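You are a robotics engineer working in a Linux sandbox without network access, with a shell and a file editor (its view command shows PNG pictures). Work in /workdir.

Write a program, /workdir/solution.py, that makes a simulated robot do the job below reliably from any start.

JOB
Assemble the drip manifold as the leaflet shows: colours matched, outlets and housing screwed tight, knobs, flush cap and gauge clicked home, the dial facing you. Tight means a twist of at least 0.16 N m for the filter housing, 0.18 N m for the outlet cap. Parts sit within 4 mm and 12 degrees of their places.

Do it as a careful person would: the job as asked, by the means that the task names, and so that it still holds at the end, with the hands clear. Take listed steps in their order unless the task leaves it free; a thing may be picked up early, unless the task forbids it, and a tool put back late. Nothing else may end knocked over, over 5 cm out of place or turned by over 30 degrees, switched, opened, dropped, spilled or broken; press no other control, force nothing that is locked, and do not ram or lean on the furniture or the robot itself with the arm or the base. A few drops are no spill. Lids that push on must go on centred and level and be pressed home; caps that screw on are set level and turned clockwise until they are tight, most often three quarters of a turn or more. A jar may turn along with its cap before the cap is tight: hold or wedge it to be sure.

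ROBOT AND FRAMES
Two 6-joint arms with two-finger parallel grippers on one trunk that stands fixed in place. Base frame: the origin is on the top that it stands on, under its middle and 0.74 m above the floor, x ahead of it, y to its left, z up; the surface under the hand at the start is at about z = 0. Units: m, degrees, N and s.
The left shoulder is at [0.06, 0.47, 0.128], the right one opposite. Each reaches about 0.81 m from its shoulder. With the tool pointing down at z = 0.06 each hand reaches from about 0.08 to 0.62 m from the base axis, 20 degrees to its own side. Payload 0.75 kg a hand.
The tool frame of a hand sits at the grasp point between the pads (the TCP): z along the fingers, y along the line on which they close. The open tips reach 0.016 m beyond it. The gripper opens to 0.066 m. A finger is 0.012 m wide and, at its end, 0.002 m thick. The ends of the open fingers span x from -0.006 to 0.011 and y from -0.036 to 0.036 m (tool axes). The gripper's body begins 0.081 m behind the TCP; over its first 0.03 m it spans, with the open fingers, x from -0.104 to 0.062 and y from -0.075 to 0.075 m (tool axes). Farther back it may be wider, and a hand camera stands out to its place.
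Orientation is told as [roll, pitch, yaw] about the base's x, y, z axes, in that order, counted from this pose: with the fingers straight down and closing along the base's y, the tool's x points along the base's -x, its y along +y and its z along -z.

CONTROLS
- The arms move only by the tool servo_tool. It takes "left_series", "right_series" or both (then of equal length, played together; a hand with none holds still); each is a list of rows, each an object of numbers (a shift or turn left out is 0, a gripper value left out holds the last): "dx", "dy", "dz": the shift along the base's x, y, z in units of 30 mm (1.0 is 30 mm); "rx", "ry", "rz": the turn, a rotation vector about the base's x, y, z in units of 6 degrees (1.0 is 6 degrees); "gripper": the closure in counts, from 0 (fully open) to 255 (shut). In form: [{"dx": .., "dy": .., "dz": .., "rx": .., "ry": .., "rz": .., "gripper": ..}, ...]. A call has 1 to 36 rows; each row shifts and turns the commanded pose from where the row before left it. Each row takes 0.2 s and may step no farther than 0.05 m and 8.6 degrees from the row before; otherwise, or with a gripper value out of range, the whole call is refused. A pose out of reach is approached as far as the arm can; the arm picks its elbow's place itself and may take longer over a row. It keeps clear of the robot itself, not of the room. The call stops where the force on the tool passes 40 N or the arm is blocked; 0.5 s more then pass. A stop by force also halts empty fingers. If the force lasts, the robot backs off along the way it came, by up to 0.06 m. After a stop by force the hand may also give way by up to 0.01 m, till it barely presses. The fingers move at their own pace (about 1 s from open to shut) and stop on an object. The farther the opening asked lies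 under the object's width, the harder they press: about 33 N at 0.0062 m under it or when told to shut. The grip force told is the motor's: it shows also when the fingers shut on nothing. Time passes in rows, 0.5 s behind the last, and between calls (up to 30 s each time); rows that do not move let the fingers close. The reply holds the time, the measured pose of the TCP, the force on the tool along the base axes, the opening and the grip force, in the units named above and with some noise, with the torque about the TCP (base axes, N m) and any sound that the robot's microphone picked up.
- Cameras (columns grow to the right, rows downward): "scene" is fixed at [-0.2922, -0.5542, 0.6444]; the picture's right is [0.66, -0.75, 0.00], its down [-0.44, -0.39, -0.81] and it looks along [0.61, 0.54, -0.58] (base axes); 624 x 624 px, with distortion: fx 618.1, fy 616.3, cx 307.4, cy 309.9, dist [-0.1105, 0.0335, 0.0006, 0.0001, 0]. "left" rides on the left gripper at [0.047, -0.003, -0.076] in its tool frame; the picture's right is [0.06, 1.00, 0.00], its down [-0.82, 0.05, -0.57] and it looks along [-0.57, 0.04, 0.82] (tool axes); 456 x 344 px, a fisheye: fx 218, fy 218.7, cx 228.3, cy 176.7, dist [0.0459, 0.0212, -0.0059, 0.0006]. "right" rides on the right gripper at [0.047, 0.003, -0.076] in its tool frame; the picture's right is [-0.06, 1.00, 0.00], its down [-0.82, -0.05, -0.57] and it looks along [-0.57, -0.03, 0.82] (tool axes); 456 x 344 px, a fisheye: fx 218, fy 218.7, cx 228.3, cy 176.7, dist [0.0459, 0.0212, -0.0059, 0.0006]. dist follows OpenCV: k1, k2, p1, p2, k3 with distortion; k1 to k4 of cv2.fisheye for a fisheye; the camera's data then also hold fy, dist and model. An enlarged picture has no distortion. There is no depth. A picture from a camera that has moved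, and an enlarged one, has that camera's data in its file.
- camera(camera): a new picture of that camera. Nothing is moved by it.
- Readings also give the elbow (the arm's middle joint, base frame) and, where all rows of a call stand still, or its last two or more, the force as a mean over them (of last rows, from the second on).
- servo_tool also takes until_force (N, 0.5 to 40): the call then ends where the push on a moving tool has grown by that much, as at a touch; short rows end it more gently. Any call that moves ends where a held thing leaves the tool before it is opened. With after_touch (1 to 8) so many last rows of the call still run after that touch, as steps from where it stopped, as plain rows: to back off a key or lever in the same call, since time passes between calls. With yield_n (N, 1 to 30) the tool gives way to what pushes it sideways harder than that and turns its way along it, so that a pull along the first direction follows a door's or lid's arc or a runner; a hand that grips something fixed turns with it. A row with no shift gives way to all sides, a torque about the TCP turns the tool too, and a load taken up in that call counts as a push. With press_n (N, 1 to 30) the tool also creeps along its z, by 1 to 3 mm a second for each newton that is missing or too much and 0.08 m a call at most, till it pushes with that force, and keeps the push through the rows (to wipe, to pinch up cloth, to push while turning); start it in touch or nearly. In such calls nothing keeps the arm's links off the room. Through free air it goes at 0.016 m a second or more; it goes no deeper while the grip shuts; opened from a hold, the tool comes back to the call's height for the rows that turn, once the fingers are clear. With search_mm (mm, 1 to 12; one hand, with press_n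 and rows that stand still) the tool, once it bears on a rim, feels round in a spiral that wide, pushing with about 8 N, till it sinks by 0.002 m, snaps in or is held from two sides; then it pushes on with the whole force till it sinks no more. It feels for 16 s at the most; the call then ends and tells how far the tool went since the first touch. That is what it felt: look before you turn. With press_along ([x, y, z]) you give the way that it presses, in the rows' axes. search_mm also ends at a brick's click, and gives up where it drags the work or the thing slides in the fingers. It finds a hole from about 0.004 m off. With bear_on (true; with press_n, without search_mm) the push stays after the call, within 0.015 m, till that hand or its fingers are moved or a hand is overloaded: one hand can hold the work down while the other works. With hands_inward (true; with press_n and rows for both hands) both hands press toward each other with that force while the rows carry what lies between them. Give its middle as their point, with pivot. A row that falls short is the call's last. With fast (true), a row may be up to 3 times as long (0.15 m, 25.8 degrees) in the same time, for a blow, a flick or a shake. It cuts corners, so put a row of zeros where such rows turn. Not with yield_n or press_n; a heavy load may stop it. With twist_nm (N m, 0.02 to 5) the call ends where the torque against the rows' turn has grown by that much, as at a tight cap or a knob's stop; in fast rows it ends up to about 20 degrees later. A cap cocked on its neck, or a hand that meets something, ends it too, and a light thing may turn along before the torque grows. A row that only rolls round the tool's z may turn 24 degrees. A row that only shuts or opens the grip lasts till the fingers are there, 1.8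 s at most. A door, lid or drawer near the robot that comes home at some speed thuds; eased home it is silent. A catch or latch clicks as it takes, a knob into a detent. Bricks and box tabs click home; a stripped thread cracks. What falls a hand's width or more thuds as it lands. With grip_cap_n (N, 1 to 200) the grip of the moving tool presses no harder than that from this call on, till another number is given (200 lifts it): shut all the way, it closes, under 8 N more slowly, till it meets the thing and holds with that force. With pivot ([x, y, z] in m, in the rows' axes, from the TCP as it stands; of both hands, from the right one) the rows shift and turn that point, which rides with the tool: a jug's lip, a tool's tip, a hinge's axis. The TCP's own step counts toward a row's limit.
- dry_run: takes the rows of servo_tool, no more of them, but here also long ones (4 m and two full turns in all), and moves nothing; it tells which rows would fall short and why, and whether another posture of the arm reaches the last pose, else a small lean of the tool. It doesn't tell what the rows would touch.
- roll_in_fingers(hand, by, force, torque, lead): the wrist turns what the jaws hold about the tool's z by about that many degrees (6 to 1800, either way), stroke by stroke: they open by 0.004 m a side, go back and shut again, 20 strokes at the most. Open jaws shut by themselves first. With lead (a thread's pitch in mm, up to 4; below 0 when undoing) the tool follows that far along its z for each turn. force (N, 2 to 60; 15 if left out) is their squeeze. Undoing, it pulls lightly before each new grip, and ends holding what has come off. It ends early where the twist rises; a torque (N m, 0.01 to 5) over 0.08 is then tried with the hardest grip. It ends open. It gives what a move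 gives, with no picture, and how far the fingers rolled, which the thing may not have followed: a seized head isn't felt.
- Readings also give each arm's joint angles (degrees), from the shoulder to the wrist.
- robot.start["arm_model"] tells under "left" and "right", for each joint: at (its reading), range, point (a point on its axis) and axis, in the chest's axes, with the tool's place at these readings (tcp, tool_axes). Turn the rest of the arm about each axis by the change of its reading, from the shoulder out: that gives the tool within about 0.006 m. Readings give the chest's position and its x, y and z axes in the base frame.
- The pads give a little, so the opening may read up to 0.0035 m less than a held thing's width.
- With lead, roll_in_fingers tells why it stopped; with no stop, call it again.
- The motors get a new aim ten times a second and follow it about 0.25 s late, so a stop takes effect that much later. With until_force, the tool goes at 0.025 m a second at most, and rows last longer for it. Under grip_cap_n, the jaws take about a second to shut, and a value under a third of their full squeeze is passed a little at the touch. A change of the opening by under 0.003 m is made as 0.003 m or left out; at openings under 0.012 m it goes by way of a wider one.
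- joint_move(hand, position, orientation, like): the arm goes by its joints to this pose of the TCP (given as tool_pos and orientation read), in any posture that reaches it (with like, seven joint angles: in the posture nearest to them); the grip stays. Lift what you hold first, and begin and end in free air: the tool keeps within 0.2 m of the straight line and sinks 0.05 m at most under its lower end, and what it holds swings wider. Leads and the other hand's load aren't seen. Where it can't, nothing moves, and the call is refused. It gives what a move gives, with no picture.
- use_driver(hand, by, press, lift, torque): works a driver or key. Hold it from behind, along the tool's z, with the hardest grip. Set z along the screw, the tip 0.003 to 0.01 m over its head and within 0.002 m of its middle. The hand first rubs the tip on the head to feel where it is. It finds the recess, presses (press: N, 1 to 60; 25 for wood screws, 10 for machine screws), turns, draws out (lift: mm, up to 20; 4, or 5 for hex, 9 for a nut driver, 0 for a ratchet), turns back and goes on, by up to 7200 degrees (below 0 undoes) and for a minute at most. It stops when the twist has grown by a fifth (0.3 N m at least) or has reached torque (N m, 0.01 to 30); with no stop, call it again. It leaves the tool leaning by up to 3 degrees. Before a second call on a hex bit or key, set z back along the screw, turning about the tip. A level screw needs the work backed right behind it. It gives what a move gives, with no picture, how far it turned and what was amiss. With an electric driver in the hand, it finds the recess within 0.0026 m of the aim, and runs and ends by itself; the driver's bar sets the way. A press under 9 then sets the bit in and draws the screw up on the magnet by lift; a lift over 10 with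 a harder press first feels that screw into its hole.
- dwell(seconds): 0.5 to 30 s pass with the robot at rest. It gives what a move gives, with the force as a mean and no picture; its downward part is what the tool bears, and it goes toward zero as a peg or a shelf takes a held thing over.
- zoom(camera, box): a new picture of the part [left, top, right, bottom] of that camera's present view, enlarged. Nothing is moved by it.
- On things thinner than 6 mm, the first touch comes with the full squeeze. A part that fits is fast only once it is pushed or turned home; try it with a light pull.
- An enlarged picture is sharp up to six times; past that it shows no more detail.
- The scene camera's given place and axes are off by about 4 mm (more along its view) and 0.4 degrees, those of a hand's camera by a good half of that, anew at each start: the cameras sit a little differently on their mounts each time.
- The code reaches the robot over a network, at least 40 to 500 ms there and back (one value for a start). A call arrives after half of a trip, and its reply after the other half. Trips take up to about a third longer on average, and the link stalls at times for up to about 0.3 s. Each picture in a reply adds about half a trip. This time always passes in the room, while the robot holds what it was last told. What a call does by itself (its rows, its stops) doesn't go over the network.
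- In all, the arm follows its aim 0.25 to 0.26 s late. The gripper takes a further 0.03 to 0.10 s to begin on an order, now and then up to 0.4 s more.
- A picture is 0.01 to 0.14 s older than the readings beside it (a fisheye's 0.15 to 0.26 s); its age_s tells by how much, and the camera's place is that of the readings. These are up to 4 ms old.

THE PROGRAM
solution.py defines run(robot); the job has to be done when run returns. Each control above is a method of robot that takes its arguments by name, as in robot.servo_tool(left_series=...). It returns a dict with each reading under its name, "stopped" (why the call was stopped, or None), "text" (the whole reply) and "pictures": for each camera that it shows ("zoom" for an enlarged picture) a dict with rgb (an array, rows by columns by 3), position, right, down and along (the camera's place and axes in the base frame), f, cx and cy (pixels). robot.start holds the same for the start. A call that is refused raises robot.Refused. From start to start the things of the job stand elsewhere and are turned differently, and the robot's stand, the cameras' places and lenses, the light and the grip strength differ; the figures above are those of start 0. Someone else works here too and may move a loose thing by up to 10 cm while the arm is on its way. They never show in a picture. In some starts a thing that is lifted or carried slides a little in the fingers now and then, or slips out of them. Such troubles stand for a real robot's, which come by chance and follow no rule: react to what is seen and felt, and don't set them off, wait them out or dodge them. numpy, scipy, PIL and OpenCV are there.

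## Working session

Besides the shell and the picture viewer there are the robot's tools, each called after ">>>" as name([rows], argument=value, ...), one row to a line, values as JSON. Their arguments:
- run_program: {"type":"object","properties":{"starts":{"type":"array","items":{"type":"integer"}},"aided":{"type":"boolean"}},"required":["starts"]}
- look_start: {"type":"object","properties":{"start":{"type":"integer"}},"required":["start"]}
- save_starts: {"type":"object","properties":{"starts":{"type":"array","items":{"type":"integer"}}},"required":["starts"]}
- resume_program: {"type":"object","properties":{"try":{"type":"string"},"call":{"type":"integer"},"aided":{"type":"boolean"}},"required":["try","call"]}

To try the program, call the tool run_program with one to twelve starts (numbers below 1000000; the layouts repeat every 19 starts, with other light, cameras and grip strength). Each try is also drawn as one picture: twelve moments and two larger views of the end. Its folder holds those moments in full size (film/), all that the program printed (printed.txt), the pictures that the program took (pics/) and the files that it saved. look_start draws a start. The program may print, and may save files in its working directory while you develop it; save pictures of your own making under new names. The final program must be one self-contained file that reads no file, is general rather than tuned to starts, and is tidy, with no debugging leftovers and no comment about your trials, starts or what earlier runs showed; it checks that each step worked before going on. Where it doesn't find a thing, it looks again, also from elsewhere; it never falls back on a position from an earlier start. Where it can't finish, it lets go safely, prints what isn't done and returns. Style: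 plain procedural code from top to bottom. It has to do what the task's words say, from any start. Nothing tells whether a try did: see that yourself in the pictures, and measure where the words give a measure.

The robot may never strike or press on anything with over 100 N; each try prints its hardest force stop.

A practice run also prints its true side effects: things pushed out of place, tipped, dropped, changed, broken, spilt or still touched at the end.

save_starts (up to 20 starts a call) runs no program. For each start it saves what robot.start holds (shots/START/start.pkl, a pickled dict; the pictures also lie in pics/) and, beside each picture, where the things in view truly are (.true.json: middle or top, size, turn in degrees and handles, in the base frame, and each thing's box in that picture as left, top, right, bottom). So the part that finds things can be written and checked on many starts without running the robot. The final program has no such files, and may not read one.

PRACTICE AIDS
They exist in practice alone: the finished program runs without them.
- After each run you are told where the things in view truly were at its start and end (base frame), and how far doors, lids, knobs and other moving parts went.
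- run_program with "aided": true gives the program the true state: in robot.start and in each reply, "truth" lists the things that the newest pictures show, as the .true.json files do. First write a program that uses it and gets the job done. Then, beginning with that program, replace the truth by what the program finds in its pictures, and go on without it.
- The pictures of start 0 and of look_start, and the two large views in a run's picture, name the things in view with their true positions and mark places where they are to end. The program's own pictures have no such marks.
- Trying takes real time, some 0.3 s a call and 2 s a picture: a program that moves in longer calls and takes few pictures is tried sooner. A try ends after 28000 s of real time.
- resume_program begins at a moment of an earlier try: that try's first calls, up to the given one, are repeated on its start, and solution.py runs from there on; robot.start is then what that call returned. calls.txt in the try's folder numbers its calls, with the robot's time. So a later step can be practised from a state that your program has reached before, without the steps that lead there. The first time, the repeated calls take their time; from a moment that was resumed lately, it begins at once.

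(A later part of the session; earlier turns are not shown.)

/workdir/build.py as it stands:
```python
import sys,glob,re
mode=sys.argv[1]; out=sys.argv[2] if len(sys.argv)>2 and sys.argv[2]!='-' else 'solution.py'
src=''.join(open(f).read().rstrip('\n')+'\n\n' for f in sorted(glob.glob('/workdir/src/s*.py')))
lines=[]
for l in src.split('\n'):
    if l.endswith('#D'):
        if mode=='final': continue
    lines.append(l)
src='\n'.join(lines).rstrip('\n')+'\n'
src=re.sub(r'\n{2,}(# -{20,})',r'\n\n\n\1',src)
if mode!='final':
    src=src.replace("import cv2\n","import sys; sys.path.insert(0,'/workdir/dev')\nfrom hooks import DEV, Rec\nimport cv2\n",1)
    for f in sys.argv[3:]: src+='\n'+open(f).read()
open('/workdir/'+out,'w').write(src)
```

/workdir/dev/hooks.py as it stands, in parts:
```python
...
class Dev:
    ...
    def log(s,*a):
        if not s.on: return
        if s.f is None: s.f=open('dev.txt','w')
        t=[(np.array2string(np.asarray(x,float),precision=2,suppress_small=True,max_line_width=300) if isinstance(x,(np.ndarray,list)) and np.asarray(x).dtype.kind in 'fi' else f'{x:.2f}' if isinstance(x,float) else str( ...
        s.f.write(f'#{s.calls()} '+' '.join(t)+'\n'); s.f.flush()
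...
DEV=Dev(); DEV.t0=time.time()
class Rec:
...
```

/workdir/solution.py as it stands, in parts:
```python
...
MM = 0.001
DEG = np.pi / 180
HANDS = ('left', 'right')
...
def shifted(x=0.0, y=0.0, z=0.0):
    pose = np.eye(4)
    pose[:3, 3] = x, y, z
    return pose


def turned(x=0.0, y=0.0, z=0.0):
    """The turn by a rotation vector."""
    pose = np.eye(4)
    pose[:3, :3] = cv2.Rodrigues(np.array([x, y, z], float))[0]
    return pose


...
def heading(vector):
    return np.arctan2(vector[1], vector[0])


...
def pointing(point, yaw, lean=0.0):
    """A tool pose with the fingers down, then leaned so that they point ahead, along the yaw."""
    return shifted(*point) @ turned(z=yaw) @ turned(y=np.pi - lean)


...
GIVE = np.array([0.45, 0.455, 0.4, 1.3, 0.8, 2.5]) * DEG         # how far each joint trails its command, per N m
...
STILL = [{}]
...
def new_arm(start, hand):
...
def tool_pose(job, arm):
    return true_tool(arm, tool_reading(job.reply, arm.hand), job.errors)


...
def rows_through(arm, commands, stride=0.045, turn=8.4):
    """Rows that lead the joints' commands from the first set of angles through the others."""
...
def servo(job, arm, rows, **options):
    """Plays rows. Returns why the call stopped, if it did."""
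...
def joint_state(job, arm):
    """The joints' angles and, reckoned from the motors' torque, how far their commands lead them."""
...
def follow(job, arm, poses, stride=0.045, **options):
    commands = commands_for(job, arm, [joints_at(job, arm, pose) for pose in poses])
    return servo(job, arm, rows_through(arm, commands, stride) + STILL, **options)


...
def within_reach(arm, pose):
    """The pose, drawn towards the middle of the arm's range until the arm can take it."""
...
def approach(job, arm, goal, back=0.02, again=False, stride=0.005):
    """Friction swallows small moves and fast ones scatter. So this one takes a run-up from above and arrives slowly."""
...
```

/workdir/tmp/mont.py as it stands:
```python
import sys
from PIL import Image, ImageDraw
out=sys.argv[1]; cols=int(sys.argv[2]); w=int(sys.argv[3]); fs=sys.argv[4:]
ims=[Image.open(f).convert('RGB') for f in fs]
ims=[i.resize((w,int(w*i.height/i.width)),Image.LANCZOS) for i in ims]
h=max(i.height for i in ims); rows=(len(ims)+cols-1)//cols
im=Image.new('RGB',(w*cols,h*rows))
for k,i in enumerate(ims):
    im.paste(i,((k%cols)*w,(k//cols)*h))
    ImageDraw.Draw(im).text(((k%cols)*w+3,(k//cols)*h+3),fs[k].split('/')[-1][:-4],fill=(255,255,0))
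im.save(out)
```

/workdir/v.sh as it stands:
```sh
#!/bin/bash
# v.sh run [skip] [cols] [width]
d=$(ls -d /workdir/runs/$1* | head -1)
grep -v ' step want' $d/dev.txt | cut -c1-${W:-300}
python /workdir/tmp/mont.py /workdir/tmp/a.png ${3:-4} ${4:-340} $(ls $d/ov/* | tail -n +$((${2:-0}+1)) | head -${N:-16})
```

```bash
cd /workdir && W=700 ./v.sh 025 0 5 340
```

```text
#122 roll -145.2 j6 -145.2 t 199.40 M [  -2.46 -128.8    74.25] z [-0.93 -2.72] F [10.98 12.38  0.35] T [-0.37  0.18 -0.02] open 46.40 0.00 | None | {}
#123 shut t 200.80 M [  -2.16 -129.21   74.14] z [-0.81 -2.79] F [11.9  13.    0.46] T [-0.2   0.18  0.02] open 32.30 32.80 | None | {}
#123 CHECKPOINT regrip t 22 cpu 0
#124 roll -132.4 j6 -132.4 t 202.70 M [  -4.25 -128.4    74.18] z [-1.12 -2.74] F [ 2.34  3.23 -4.8 ] T [0.45 0.08 0.01] open 32.30 32.40 | None | {}
#125 roll -119.7 j6 -119.8 t 204.70 M [  -6.63 -126.64   73.89] z [-1.15 -2.8 ] F [-4.83 -3.48 -3.99] T [0.87 0.09 0.22] open 31.90 32.60 | None | {}
#126 roll -106.7 j6 -106.7 t 206.60 M [  -9.09 -124.2    74.46] z [-0.87 -3.  ] F [-10.81  -8.26  -5.52] T [0.77 0.2  0.24] open 31.30 32.80 | None | {}
#127 roll -92.6 j6 -92.6 t 208.50 M [  -7.58 -124.94   74.41] z [-0.38 -3.32] F [-3.97 -1.09 -3.23] T [ 0.46  0.14 -0.04] open 29.70 33.00 | None | {}
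#128 roll -80.4 j6 -80.4 t 210.50 M [  -8.38 -124.73   75.54] z [-0.54 -3.53] F [-11.97  -9.84  -6.04] T [ 0.78 -0.16  0.3 ] open 28.10 33.00 | None | {}
#129 roll -66.3 j6 -66.4 t 212.40 M [  -7.09 -126.56   75.22] z [-0.14 -4.06] F [-9.87 -8.9  -5.29] T [ 0.6  -0.17  0.1 ] open 27.80 33.20 | None | {}
#130 roll -53.4 j6 -53.4 t 214.40 M [  -7.59 -127.26   74.57] z [-0.39 -4.6 ] F [-13.76 -13.89  -7.42] T [ 0.58 -0.04  0.05] open 27.80 33.10 | None | {}
#131 roll -40.0 j6 -40.0 t 216.30 M [  -7.09 -127.97   74.36] z [-0.24 -4.8 ] F [-7.09 -6.09 -4.84] T [0.53 0.02 0.04] open 27.80 33.10 | None | {}
#132 roll -27.1 j6 -27.0 t 218.30 M [  -6.39 -129.01   74.64] z [ 0.18 -5.43] F [-4.72 -5.19 -1.96] T [0.32 0.23 0.15] open 27.80 33.20 | None | {}
#133 roll -13.8 j6 -13.8 t 220.20 M [  -4.7  -130.62   76.03] z [ 0.48 -6.08] F [-12.22 -15.68  -5.38] T [0.37 0.09 0.12] open 27.40 33.50 | None | {}
#134 roll -3.3 j6 -3.3 t 221.90 M [  -2.16 -128.36   78.11] z [ 1.32 -5.82] F [2.9 3.2 1.4] T [-0.23  0.28 -0.11] open 0.00 26.30 | stopped in row 4 (right hand): the held thing left the tool; the commanded pose is now the measured one | {}
#135 CHECKPOINT turned t 83 cpu 0
```

```bash
cd /workdir && cat > exp/e8.py <<'EOF'
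def run(robot):
    robot=Rec(robot); start=robot.start
    job=SimpleNamespace(robot=robot,reply=start,arms=[new_arm(start,h) for h in HANDS],errors=np.zeros(45),doubt=np.eye(45))
    arm=job.arms[1]; R=np.eye(6)[5]
    goal=pointing([.40,-.11,.16],47*DEG,0); Rz=turned(z=-heading(goal[:3,3]-arm.shoulder))[:3,:3]
    def show(tag):
        p=tool_pose(job,arm); j,l=joint_state(job,arm)
        DEV.log(tag,job.reply['clock'],'e',Rz@(p[:3,3]-goal[:3,3])/MM,(Rz@p[:3,2])[:2]/DEG,'j6',j[5]/DEG,'tau',l/GIVE,str({k:v for k,v in job.reply.items() if 'hand' in k}))
    def roll(a,turn=8.4,**k):
        c=sum(joint_state(job,arm)); n=int(np.ceil(abs(a)/turn)); servo(job,arm,rows_through(arm,[c+R*a*DEG*i/n for i in range(n+1)],turn=24)+STILL,**k); show('roll %d %d'%(a,turn))
    follow(job,arm,[within_reach(arm,shifted(z=.045)@goal)]); approach(job,arm,goal); show('at')
    for a in (40,40,40,35,-40,-40,-75,-40,-40,-40,-35,40,40,75): roll(a)
    approach(job,arm,goal); show('at')
    for a in (155,-155,-155,155,155,-310,310): roll(a,23)
EOF
python build.py dev solution.py exp/e8.py
```

```text
(no output)
```

>>> run_program(starts=[0])

```text
start 0: the program ran to its end; ended at 57 s after 24 calls; force stops 0; side effects: none; picture: runs/026_start0/film.png
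truly, at the start (base frame, m): drip manifold middle [0.393, -0.001, 0.039], turned -90.0 degrees; filter screen middle [0.238, 0.164, 0.029], turned 63.0 degrees; flow insert middle [0.109, -0.04, 0.013], turned -79.0 degrees; line marker middle [0.321, -0.298, 0.056], turned -89.0 degrees; flow insert middle [0.256, 0.053, 0.013], turned 61.0 degrees; line marker middle [0.413, -0.297, 0.056], turned -89.0 degrees; flow insert middle [0.17, -0.149, 0.013], turned 24.0 degrees; line marker middle [0.275, -0.299, 0.056], turned -89.0 degrees; flow insert middle [0.155, 0.226, 0.013], turned -161.0 degrees; line marker middle [0.367, -0.298, 0.056], turned -89.0 degrees; filter housing middle [0.459, 0.347, 0.025], turned -21.0 degrees; pressure gauge middle [0.264, 0.279, 0.01], turned -160.0 degrees; outlet cap middle [0.267, 0.444, 0.021], turned -105.0 degrees; valve knob middle [0.214, 0.109, 0.008], turned -3.0 degrees; outlet cap middle [0.357, 0.376, 0.021], turned -61.0 degrees; valve knob middle [0.3, -0.387, 0.008], turned 165.0 degrees
truly, at the end (base frame, m): drip manifold middle [0.393, -0.001, 0.039], turned -90.0 degrees; filter screen middle [0.238, 0.164, 0.029], turned 63.0 degrees; flow insert middle [0.109, -0.04, 0.013], turned -79.0 degrees; line marker middle [0.321, -0.298, 0.056], turned -89.0 degrees; flow insert middle [0.256, 0.053, 0.013], turned 61.0 degrees; line marker middle [0.413, -0.297, 0.056], turned -89.0 degrees; flow insert middle [0.17, -0.149, 0.013], turned 24.0 degrees; line marker middle [0.275, -0.299, 0.056], turned -89.0 degrees; flow insert middle [0.155, 0.226, 0.013], turned -161.0 degrees; line marker middle [0.367, -0.298, 0.056], turned -89.0 degrees; filter housing middle [0.459, 0.347, 0.025], turned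 -21.0 degrees; pressure gauge middle [0.264, 0.279, 0.01], turned -160.0 degrees; outlet cap middle [0.267, 0.444, 0.021], turned -105.0 degrees; valve knob middle [0.214, 0.109, 0.008], turned -3.0 degrees; outlet cap middle [0.357, 0.376, 0.021], turned -61.0 degrees; valve knob middle [0.3, -0.387, 0.008], turned 165.0 degrees
```

```bash
cd /workdir && cat runs/026_start0/dev.txt
```

```text
#2 at 5.00 e [-1.48  0.25 -3.6 ] [-0.4  -0.01] j6 -1.05 tau [ 0.24  1.02  1.24  0.08 -0.37  0.01] {}
#3 roll 40 8 7.00 e [-2.44  1.27 -5.  ] [-1.02 -0.46] j6 39.46 tau [ 0.05  1.49 -0.47 -0.04 -0.07  0.04] {}
#4 roll 40 8 8.90 e [-2.81  0.65 -5.  ] [-1.14 -1.45] j6 79.51 tau [ 0.34  1.57 -0.64  0.1   0.26  0.03] {}
#5 roll 40 8 10.80 e [-2.37  1.34 -5.1 ] [-1.79 -2.21] j6 119.98 tau [ 0.35  1.21 -0.16 -0.03  0.15  0.04] {}
#6 roll 35 8 12.80 e [-2.51  1.2  -4.4 ] [-2.01 -3.19] j6 155.57 tau [ 0.39  1.49 -1.43 -0.11  0.37  0.05] {}
#7 roll -40 8 14.70 e [-3.03  2.92 -5.2 ] [-2.44 -2.52] j6 115.38 tau [-0.36  1.46 -1.58  0.1   0.37 -0.05] {}
#8 roll -40 8 16.70 e [-2.3   3.88 -5.2 ] [-2.71 -1.8 ] j6 75.48 tau [ 0.1   1.34 -0.27 -0.08  0.24  0.01] {}
#9 roll -75 8 19.50 e [-1.59  3.72 -5.2 ] [-3.89 -0.53] j6 0.11 tau [-0.32  1.8  -1.22  0.09  0.38 -0.01] {}
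#10 roll -40 8 21.50 e [-2.06  2.04 -4.8 ] [-4.57  0.43] j6 -40.40 tau [-0.35  1.5  -1.04  0.07  0.37 -0.03] {}
#11 roll -40 8 23.40 e [-1.97  2.96 -5.1 ] [-4.59  1.59] j6 -80.63 tau [-0.32  1.13 -0.62 -0.    0.22 -0.05] {}
#12 roll -40 8 25.40 e [-2.04  2.89 -5.1 ] [-5.07  2.11] j6 -120.99 tau [-0.17  1.19  0.77  0.07 -0.24 -0.01] {}
#13 roll -35 8 27.40 e [-2.04  2.75 -4.9 ] [-5.25  3.16] j6 -156.18 tau [-0.11  0.97  0.23  0.11 -0.14 -0.03] {}
#14 roll 40 8 29.30 e [-1.93  1.75 -5.6 ] [-5.55  2.31] j6 -116.39 tau [ 0.06  1.17 -1.05  0.    0.28  0.01] {}
#15 roll 40 8 31.30 e [-2.08  1.33 -4.9 ] [-5.85  1.71] j6 -75.98 tau [ 0.19  1.98 -0.96  0.03  0.36  0.02] {}
#16 roll 75 8 34.10 e [-1.81  1.04 -4.8 ] [-7.09  0.28] j6 -0.92 tau [ 0.13  1.76 -1.22 -0.    0.39  0.04] {}
#17 at 37.30 e [-2.57  1.7  -4.  ] [-0.2 -0.1] j6 -0.14 tau [-0.1   1.82  0.32  0.06 -0.08 -0.  ] {}
#18 roll 155 23 39.60 e [-2.28  1.83 -5.5 ] [-3.05 -0.58] j6 154.77 tau [-0.38  1.2  -0.64  0.08 -0.02  0.04] {}
#19 roll -155 23 42.00 e [-2.19  2.47 -5.4 ] [-4.99  0.28] j6 0.02 tau [-0.32  1.93 -1.16 -0.06  0.36 -0.04] {}
#20 roll -155 23 44.40 e [-1.94  1.61 -5.4 ] [-7.83  1.17] j6 -154.88 tau [ 0.22  2.06 -0.8  -0.    0.38  0.01] {}
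#21 roll 155 23 46.80 e [-1.61  3.16 -5.2 ] [-11.04   0.47] j6 -0.36 tau [-0.28  1.87 -0.93  0.1   0.36  0.03] {}
#22 roll 155 23 49.10 e [-1.12  2.93 -5.2 ] [-13.88   0.05] j6 154.73 tau [-0.31  1.67 -0.88  0.12  0.38 -0.03] {}
#23 roll -310 23 52.90 e [  0.41   1.9  -23.  ] [-16.55  -1.18] j6 -154.90 tau [ 0.18 -2.95 -0.14  0.12 -0.27 -0.06] {}
#24 roll 310 23 56.80 e [ -0.42   2.63 -22.5 ] [-16.88   0.03] j6 154.74 tau [-0.09 -2.9  -0.6  -0.08 -0.2   0.04] {}
```

```bash
cd /workdir && ls && wc -l src/* exp/* dev/* && cat src/s1_math.py src/s4_arm.py
```

```text
build.py
dev
exp
pics
runs
shots
solution.py
src
start0
tmp
v.sh
     85 src/s1_math.py
    257 src/s2_vision.py
     57 src/s3_shapes.py
    154 src/s4_arm.py
     83 src/s5_sight.py
    171 src/s6_find.py
    100 src/s7_move.py
     40 exp/common.py
     28 exp/e1.py
     22 exp/e2.py
     14 exp/e3.py
     23 exp/e4.py
     11 exp/e5.py
     13 exp/e6.py
     11 exp/e7.py
     14 exp/e8.py
     59 exp/skills.py
      0 dev/__pycache__
     32 dev/ba.py
     26 dev/ba1.py
     19 dev/ba2.py
     39 dev/ba3.py
     31 dev/ba4.py
     15 dev/ba5.py
     69 dev/base.py
     26 dev/coarse.py
     25 dev/fric.py
     52 dev/hooks.py
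     28 dev/kin.py
     21 dev/lag.py
     15 dev/lg.py
     27 dev/mani.py
     27 dev/off.py
     20 dev/rec.py
     15 dev/t1.py
     27 dev/t2.py
      7 dev/t3.py
     12 dev/t4.py
     13 dev/t5.py
     29 dev/t6.py
    135 dev/vis.py
   1852 totalwc: dev/__pycache__: Is a directory
```

```bash
cd /workdir && cat src/s2_vision.py src/s3_shapes.py
```

```text
# ---------------------------------------------------------------- cameras

def project(pic, points):
    """Pixels of points that are given in the camera's frame."""
    points = np.asarray(points, float)
    if pic.get('model') == 'fisheye':
        off_axis = norm(points[..., :2], axis=-1) + 1e-12
        angle = np.arctan2(off_axis, points[..., 2])
        scale = angle * np.polyval([*pic['dist'][::-1], 1], angle ** 2) / off_axis
    else:
        scale = 1 / np.maximum(points[..., 2], 1e-4)
    return points[..., :2] * scale[..., None] * (pic['f'], pic.get('fy', pic['f'])) + (pic['cx'], pic['cy'])


def rays(pic, pixels):
    """Unit rays through pixels, in the camera's frame."""
    flat = (np.asarray(pixels, float) - (pic['cx'], pic['cy'])) / (pic['f'], pic.get('fy', pic['f']))
    if pic.get('model') != 'fisheye':
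        return unit(np.concatenate([flat, np.ones_like(flat[..., :1])], -1))
    angle = bent = norm(flat, axis=-1, keepdims=True) + 1e-12
    for _ in range(8):
        angle = bent / np.polyval([*pic['dist'][::-1], 1], angle ** 2)
    return np.concatenate([flat / bent * np.sin(angle), np.cos(angle)], -1)


def pixels_of(pic, points):
    return project(pic, carry(inv(pic['pose']), points))


def at_height(pic, pixels, z):
    """Where the rays through pixels meet a level plane."""
    eye, along = pic['pose'][:3, 3], rays(pic, pixels) @ pic['pose'][:3, :3].T
    return eye + along * ((z - eye[2]) / np.minimum(along[..., 2:], -1e-3))


def in_view(pic, pixels, margin=4):
    """Which pixels lie in the picture and beside the fingers."""
    height, width = pic['hidden'].shape
    inside = (pixels >= margin).all(-1) & (pixels < (width - margin, height - margin)).all(-1)
    u, v = np.clip(pixels.round().astype(int), 0, (width - 1, height - 1)).T
    return inside & ~pic['hidden'][v, u].T


def softened(pic, stride=1):
    """The picture, blurred for reading it at every so many pixels."""
    if stride not in pic['soft']:
        pic['soft'][stride] = cv2.GaussianBlur(pic['rgb'].astype(np.float32), (0, 0), 0.8 * stride)
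    return pic['soft'][stride]


def colours_at(pic, pixels, stride=1):
    u, v = np.moveaxis(pixels.astype(np.float32), -1, 0)
    return cv2.remap(softened(pic, stride), u, v, cv2.INTER_LINEAR, borderMode=cv2.BORDER_REPLICATE)


def contrast(step, mean):
    """A step of colour as one of brightness and two of hue. Shadows hardly change the hue, so it counts for more."""
    return step / (mean + 20) @ np.array([[1 / 3, 2.1, -1.2], [1 / 3, -2.1, -1.2], [1 / 3, 0, 2.4]], np.float32)


def along_step(found, wanted):
    """How much of a contrast is the wanted one. A slight step of brightness may be reversed by a shadow."""
    parts = found * unit(wanted)
    reversible = (abs(wanted[..., 0]) < 0.5) & (parts[..., 0] < 0)
    return parts.sum(-1) - 1.7 * parts[..., 0] * reversible


# ---------------------------------------------------------------- shapes and their edges

# A solid is the unit cylinder or the unit cube, mapped by its frame. Edges to be matched: t(op), b(ottom), s(ides).
Solid = namedtuple('Solid', 'round frame colour edges')


def rod(colour, radius, z0, z1, edges='', x=0, y=0):
    frame = shifted(x * MM, y * MM, (z0 + z1) / 2 * MM) @ np.diag([radius * MM, radius * MM, (z1 - z0) / 2 * MM, 1])
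    return Solid(True, frame, np.array(colour, float), edges)


def box(colour, x0, x1, y0, y1, z0, z1, edges=''):
    low, high = np.array([x0, y0, z0]) * MM, np.array([x1, y1, z1]) * MM
    return Solid(False, shifted(*(low + high) / 2) @ np.diag([*(high - low) / 2, 1]), np.array(colour, float), edges)


def placed(shape, pose):
    return [solid._replace(frame=pose @ solid.frame) for solid in shape]


def cast(solids, along, up):
    """Depth, shaded colour and number of the solid that each ray from the origin meets."""
    depth, colour, which = np.full(len(along), 9.0), np.zeros((len(along), 3)), np.full(len(along), -1)
    for number, solid in enumerate(solids):
        middle = solid.frame[:3, 3]
        beyond = middle @ middle - (solid.frame[:3, :3] ** 2).sum()
        near = np.flatnonzero(along @ middle > np.sqrt(beyond)) if beyond > 0 else np.arange(len(along))
        if not len(near):
            continue
        back = inv(solid.frame)
        eye, ray = back[:3, 3], along[near] @ back[:3, :3].T + 1e-12
        enter, leave = (-np.sign(ray) - eye) / ray, (np.sign(ray) - eye) / ray
        if solid.round:
            a, b = (ray[:, :2] ** 2).sum(1), ray[:, :2] @ eye[:2]
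            square = b * b - a * (eye[:2] @ eye[:2] - 1)
            root = np.sqrt(np.maximum(square, 0))
            enter[:, 0] = enter[:, 1] = np.where(square > 0, (-b - root) / a, 9)
            leave[:, 0] = leave[:, 1] = (root - b) / a
        face, far = enter.argmax(1), enter.max(1)
        hit = (far < leave.min(1)) & (far > 0) & (far < depth[near])
        near, far, ray, face = near[hit], far[hit], ray[hit], face[hit]
        normal = -np.sign(ray) * np.eye(3)[face]
        if solid.round:
            normal[face < 2, :2] = (eye + ray * far[:, None])[face < 2, :2]
        depth[near], which[near] = far, number
        colour[near] = solid.colour * (0.72 + 0.28 * unit(normal @ back[:3, :3]) @ up)[:, None]
    return depth, colour, which


def outline(solid, per_radian):
    """Points along a solid's edges as seen from the origin, and the edges' directions, on the unit solid."""
    counts = norm(solid.frame[:3, :3], axis=0) * per_radian / max(norm(solid.frame[:3, 3]), 0.05)
    points, tangents, lines = [np.zeros((0, 3))], [np.zeros((0, 3))], []
    for z, name in ((1, 't'), (-1, 'b')):
        if name in solid.edges and solid.round:
            around = np.linspace(0, 2 * np.pi, int(np.clip(6.3 * counts[0], 10, 160)), endpoint=False)
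            points.append(np.c_[np.cos(around), np.sin(around), np.full(len(around), z)])
            tangents.append(np.c_[-np.sin(around), np.cos(around), 0 * around])
        elif name in solid.edges:
            lines += [((0, -1, z), 0), ((0, 1, z), 0), ((-1, 0, z), 1), ((1, 0, z), 1)]
    if 's' in solid.edges and solid.round:
        eye = inv(solid.frame)[:2, 3]
        if norm(eye) > 1.2:
            sides = heading(eye) + np.arccos(1 / norm(eye)) * np.array([-1, 1])
            lines += [((np.cos(side), np.sin(side), 0), 2) for side in sides]
    elif 's' in solid.edges:
        lines += [((x, y, 0), 2) for x in (-1, 1) for y in (-1, 1)]
    for middle, axis in lines:
        count = int(np.clip(2 * counts[axis], 2, 120))
        tangents.append(np.tile(np.eye(3)[axis], (count, 1)))
        points.append(middle + tangents[-1] * ((np.arange(count)[:, None] + 0.5) / count * 2 - 1))
    return np.vstack(points), np.vstack(tangents)


def normals_of(pic, points, tangents):
    along = unit(project(pic, points + 1e-4 * unit(tangents)) - project(pic, points))
    return np.c_[-along[:, 1], along[:, 0]]


def visible_edges(pic, shape, pose, backdrop, spacing=4):
    """The edges that the picture should show: points in the shape's frame, normals in the picture, colour steps."""
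    to_camera = inv(pic['pose'])
    solids = placed(shape, to_camera @ pose)
    outlines = [outline(solid, pic['f'] / spacing) for solid in solids]
    owner = np.concatenate([np.full(len(points), number) for number, (points, _) in enumerate(outlines)])
    points = np.vstack([carry(solid.frame, points) for solid, (points, _) in zip(solids, outlines)])
    tangents = np.vstack([tangents @ solid.frame[:3, :3].T for solid, (_, tangents) in zip(solids, outlines)])
    keep = (points[:, 2] > 0.02) & in_view(pic, project(pic, points))
    points, tangents, owner = points[keep], tangents[keep], owner[keep]
    pixels, normals = project(pic, points), normals_of(pic, points, tangents)
    beside = rays(pic, np.vstack([pixels + normals * off for off in (0.7, -0.7, 2.2, -2.2)]))
    depth, colour, which = cast(solids + placed(backdrop, to_camera), beside, to_camera[:3, 2])
    depth, colour, which = depth.reshape(4, -1), colour.reshape(4, -1, 3), which.reshape(4, -1)
    steps = contrast(colour[0] - colour[1], colour[:2].mean(0))
    keep = (which[:2] == owner).any(0) & (which[:2] == which[2:]).all(0) & (which >= 0).all(0)
    keep &= (depth[:2].min(0) > norm(points, axis=1) * (1 - 14 / pic['f']) - MM) & (norm(steps, axis=1) > 0.12)
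    return SimpleNamespace(points=carry(inv(to_camera @ pose), points[keep]), normals=normals[keep], steps=steps[keep])


def seek_edges(pic, pixels, edges, reach):
    """How far along its normal each edge is found, and how clearly."""
    stride = int(np.ceil(reach / 8))
    offsets = np.arange(-np.ceil(reach / stride) - 2, np.ceil(reach / stride) + 3) * stride
    grid = pixels[:, None] + edges.normals[:, None] * offsets[:, None]
    sideways = edges.normals[:, None, ::-1] * (1.2, -1.2) * stride
    profile = sum(colours_at(pic, grid + side * sideways, stride) for side in (-1, 0, 1)) / 3
    slope = contrast(profile[:, 2:] - profile[:, :-2], profile[:, 1:-1])
    clarity = along_step(slope, edges.steps[:, None])
    rise = clarity * (profile[:, 1:-1].mean(2) + 20)
    clarity = clarity * np.clip(clarity / (norm(slope, axis=2) + 1e-6), 0, 1) ** 2
    peak = (rise[:, 1:-1] >= rise[:, 2:]) & (rise[:, 1:-1] > rise[:, :-2])
    clarity = np.where(peak, np.minimum(clarity[:, 1:-1], 0.6 * norm(edges.steps, axis=1)[:, None]), 0)
    rows, best = np.arange(len(pixels)), (clarity * np.exp(-0.7 * (offsets[2:-2] / reach) ** 2)).argmax(1)
    before, top, after = rise[rows, best], rise[rows, best + 1], rise[rows, best + 2]
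    between = np.clip(0.5 * (before - after) / np.minimum(before - 2 * top + after, -1e-6), -0.5, 0.5)
    return offsets[2:-2][best] + between * stride, np.clip((clarity[rows, best] - 0.025) / 0.1, 0, 1)


def fit_shape(pic, shape, pose, backdrop, doubt, reaches=(8, 6, 4, 3), guess=None):
    """Moves a pose, within its covariance (of a twist in its own frame), until the edges lie on the picture's."""
    twist = np.zeros(6) if guess is None else to_twist(inv(pose) @ guess)
    prior, to_camera = inv(doubt), inv(pic['pose'])
    for turn, reach in enumerate(reaches):
        if turn % 2 == 0:
            edges = visible_edges(pic, shape, pose @ from_twist(twist), backdrop)
        if len(edges.points) < 10:
            return SimpleNamespace(pose=pose, twist=np.zeros(6), doubt=doubt, match=0.0, count=0, middle=np.zeros(3))
        pixels = pixels_of(pic, carry(pose @ from_twist(twist), edges.points))
        offsets, clarity = seek_edges(pic, pixels, edges, reach)
        found = pixels + edges.normals * offsets[:, None]
        for width in reach * np.array([1, 0.6, 0.4, 0.3]):
            frame = to_camera @ pose @ from_twist(twist)
            points = carry(frame, edges.points)
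            pixels = project(pic, points)
            miss = ((found - pixels) * edges.normals).sum(1)
            slopes = np.stack([((project(pic, points + 1e-5 * axis) - pixels) * edges.normals).sum(1) / 1e-5
                               for axis in frame[:3, :3].T], 1)
            slopes = np.c_[slopes, np.cross(edges.points, slopes)]
            weights = clarity / (1 + (miss / width) ** 2) ** 2 / 4
            knowledge = slopes.T @ (slopes * weights[:, None]) + prior
            step = np.linalg.solve(knowledge, slopes.T @ (weights * miss) - prior @ twist)
            twist = to_twist(from_twist(twist) @ from_twist(step))
    matched = (clarity > 0.05) & (abs(miss) < max(1.5, 0.4 * reach))
    DEV.overlay(pic, pixels, matched)  #D
    return SimpleNamespace(pose=pose @ from_twist(twist), twist=twist, doubt=inv(knowledge), match=matched.mean(),
                           count=int(matched.sum()), middle=edges.points.mean(0))


def best_shift(pic, shape, pose, backdrop, reach, stride=2):
    """The shift in the picture, up to reach pixels, at which a shape's edges match best, and how well they do."""
    edges = visible_edges(pic, shape, pose, backdrop, 2 * stride)
    if len(edges.points) < 10:
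        return np.zeros(2), 0.0
    image = softened(pic, stride)
    slopes = np.dstack([contrast(cv2.Sobel(image, -1, *order), image) for order in ((1, 0), (0, 1))]) * (stride / 4)
    count = int(reach / stride)
    span = count * stride
    slopes = np.pad(slopes, ((span, span), (span, span), (0, 0)))
    pixels = pixels_of(pic, carry(pose, edges.points)).round().astype(int)
    some = np.linspace(0, len(pixels) - 1, min(len(pixels), 250)).astype(int)
    score = 0
    for (u, v), normal, step in zip(pixels[some], edges.normals[some], edges.steps[some]):
        window = slopes[v:v + 2 * span + 1:stride, u:u + 2 * span + 1:stride]
        rise = along_step(window[..., :3] * normal[0] + window[..., 3:] * normal[1], step)
        score = score + np.clip(rise, 0, 0.25) * (rise ** 2 / (np.einsum('ijk,ijk->ij', window, window) + 1e-9)) ** 2
    row, column = np.unravel_index(score.argmax(), score.shape)
    return (np.array([column, row]) - count) * stride, score.max() / len(some)


def find_shape(pic, shape, pose, backdrop, doubt):
    """Fits a shape, after a search for it that is as wide as its covariance calls for."""
    points = visible_edges(pic, shape, pose, backdrop).points
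    guess, reaches = pose, (6, 4, 3, 3)
    if len(points) >= 10:
        lever = np.c_[np.eye(3), np.cross(np.eye(3), points.mean(0)).T]
        distance = norm(carry(pose, points.mean(0)) - pic['pose'][:3, 3])
        blur = np.sqrt(np.trace(lever @ doubt @ lever.T) / 2) * pic['f'] / distance
        if blur > 2.5:
            shift, _ = best_shift(pic, shape, pose, backdrop, min(4 * blur, 90), 2 if blur < 14 else 3)
            pixel = pixels_of(pic, carry(pose, points)).mean(0)
            guess = pic['pose'] @ aligning(rays(pic, pixel), rays(pic, pixel + shift)) @ inv(pic['pose']) @ pose
            reaches = (12, 8, 6, 5, 4, 3)
    return fit_shape(pic, shape, pose, backdrop, doubt, reaches, guess)


def spread(shifts, turns):
    """A covariance from standard deviations in millimetres and degrees."""
    return np.diag(np.r_[np.broadcast_to(shifts, 3) * MM, np.broadcast_to(turns, 3) * DEG] ** 2)


# ---------------------------------------------------------------- the things

GREY, BLACK, HOLE, WHITE = (100, 103, 108), (30, 32, 34), (11, 11, 13), (163, 166, 166)
BRASS, WOOD, CLEAR, STEEL = (155, 125, 38), (165, 127, 84), (126, 147, 160), (126, 129, 128)
BOARD, TABLE = (138, 134, 112), (116, 140, 119)
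COLOURS = {'green': (48, 100, 62), 'orange': (165, 92, 37), 'blue': (37, 73, 128), 'red': (130, 33, 39)}
GROUND = [box(TABLE, -2000, 2000, -2000, 2000, -10, 0)]

# The manifold's frame lies on the table under the first outlet: x away from the robot, y to its left.
LINES = (0, -64, -128, -192)
VALVE_X, LABEL_X, RAIL_X, PORT_Y, FILTER_Y, BOARD_TOP = -45.2, -70, 43, 60, 124, 18.2


def manifold_shape(labels):
    shape = [box(BOARD, -82, 58, -240, 184, 0, BOARD_TOP), box(BLACK, 33.2, 52.5, -220, 28, 18, 42.3, 'ts')]
    pipe = [rod(GREY, 16.5, -215, 170), rod(GREY, 19, -236, -215), rod(BRASS, 18, 170, 196, 'tbs')]
    shape += placed(pipe, shifted(z=37.5 * MM) @ turned(x=-np.pi / 2))
    for y, label in zip(LINES, labels):
        shape += [box(COLOURS[label], LABEL_X - 8.5, LABEL_X + 8.5, y - 24, y + 24, 18, BOARD_TOP + 0.05, 't'),
                  rod(GREY, 16, 37, 63, y=y), rod((120, 123, 130), 13.35, 63, 78, 't', y=y),
                  rod((45, 46, 50), 8.4, 78, 78.05, 't', y=y), box(GREY, VALVE_X, 0, y - 7, y + 7, 24, 40),
                  rod(GREY, 11, 18, 47, 't', VALVE_X, y), rod(BRASS, 3.3, 47, 56, 'tbs', VALVE_X, y),
                  box(HOLE, RAIL_X - 2.6, RAIL_X + 2.6, y - 7.4, y + 7.4, 42.3, 42.35, 't')]
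    shape += [rod(GREY, 11.7, 37, 70.7, y=PORT_Y), rod((45, 95, 170), 10, 70.7, 72.2, 't', y=PORT_Y),
              rod(BLACK, 6.4, 72.2, 72.25, 't', y=PORT_Y), rod(BLACK, 24, 18, 62.4, 'ts', y=FILTER_Y),
              rod(BLACK, 19, 62.4, 74.2, 'ts', y=FILTER_Y), rod(HOLE, 13.45, 74.2, 74.25, 't', y=FILTER_Y)]
    return shape + [box(BLACK, -24, 24, y - 5, y + 5, 18, 40.5) for y in (88, -32, -160)]


def part_shape(kind, colour=None):
    """A part as it stands in the manifold, with the origin at its lower end."""
    tint = COLOURS.get(colour)
    if kind == 'knob':
        return [rod(WHITE, 12.4, 0, 14, 'tbs'), rod(WHITE, 11.7, 14, 15, 't')]
    if kind == 'insert':
        return [rod(tint, 7.7, 0, 16, 'bs'), rod(tint, 12.5, 16, 25, 'tbs')]
    if kind == 'cap':
        return [rod(BLACK, 18, 0, 23, 'tbs'), rod(BLACK, 3.5, 23, 42, 'ts')]
    if kind == 'screen':
        return [rod(WHITE, 12.6, 0, 7.5, 'tbs'), rod(GREY, 12.3, 7.5, 50.5, 's'), rod(WHITE, 12.6, 50.5, 58, 'tbs'),
                rod(BLACK, 8.5, 58, 58.05, 't')]
    if kind == 'housing':
        return [rod(BLACK, 26.7, 0, 17, 'tbs'), rod(CLEAR, 22.5, 17, 59.5, 'ts'), rod(CLEAR, 4, 59.5, 68, 'ts')]
    if kind == 'flush cap':
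        return [rod(BRASS, 11, 0, 15, 'tbs')]
    if kind == 'gauge':
        case = placed([rod(STEEL, 22, -10.2, 10.2, 'tbs')], shifted(z=45 * MM) @ turned(y=np.pi / 2))
        return [rod(BRASS, 5.8, 0, 15, 'bs'), rod(BRASS, 10, 15, 25, 'bs')] + case
    if kind == 'stand':
        return [box(WOOD, -28, 28, -28, 28, 0, 18, 't'), rod(BLACK, 6.6, 18, 18.05, 't')]
    if kind == 'rack':
        return [box(WOOD, -93, 93, -25, 25, 0, 28, 't')]
    if kind == 'leaflet':
        return placed([box(WHITE, 0, 4, -210, 210, 0, 297, 'tbs')], turned(y=25 * DEG))
    return [box(tint, -2, 2, -7, 7, 0, 69, 'bs'), box(tint, -2, 2, -22, 22, 69, 102, 'tbs')]
```

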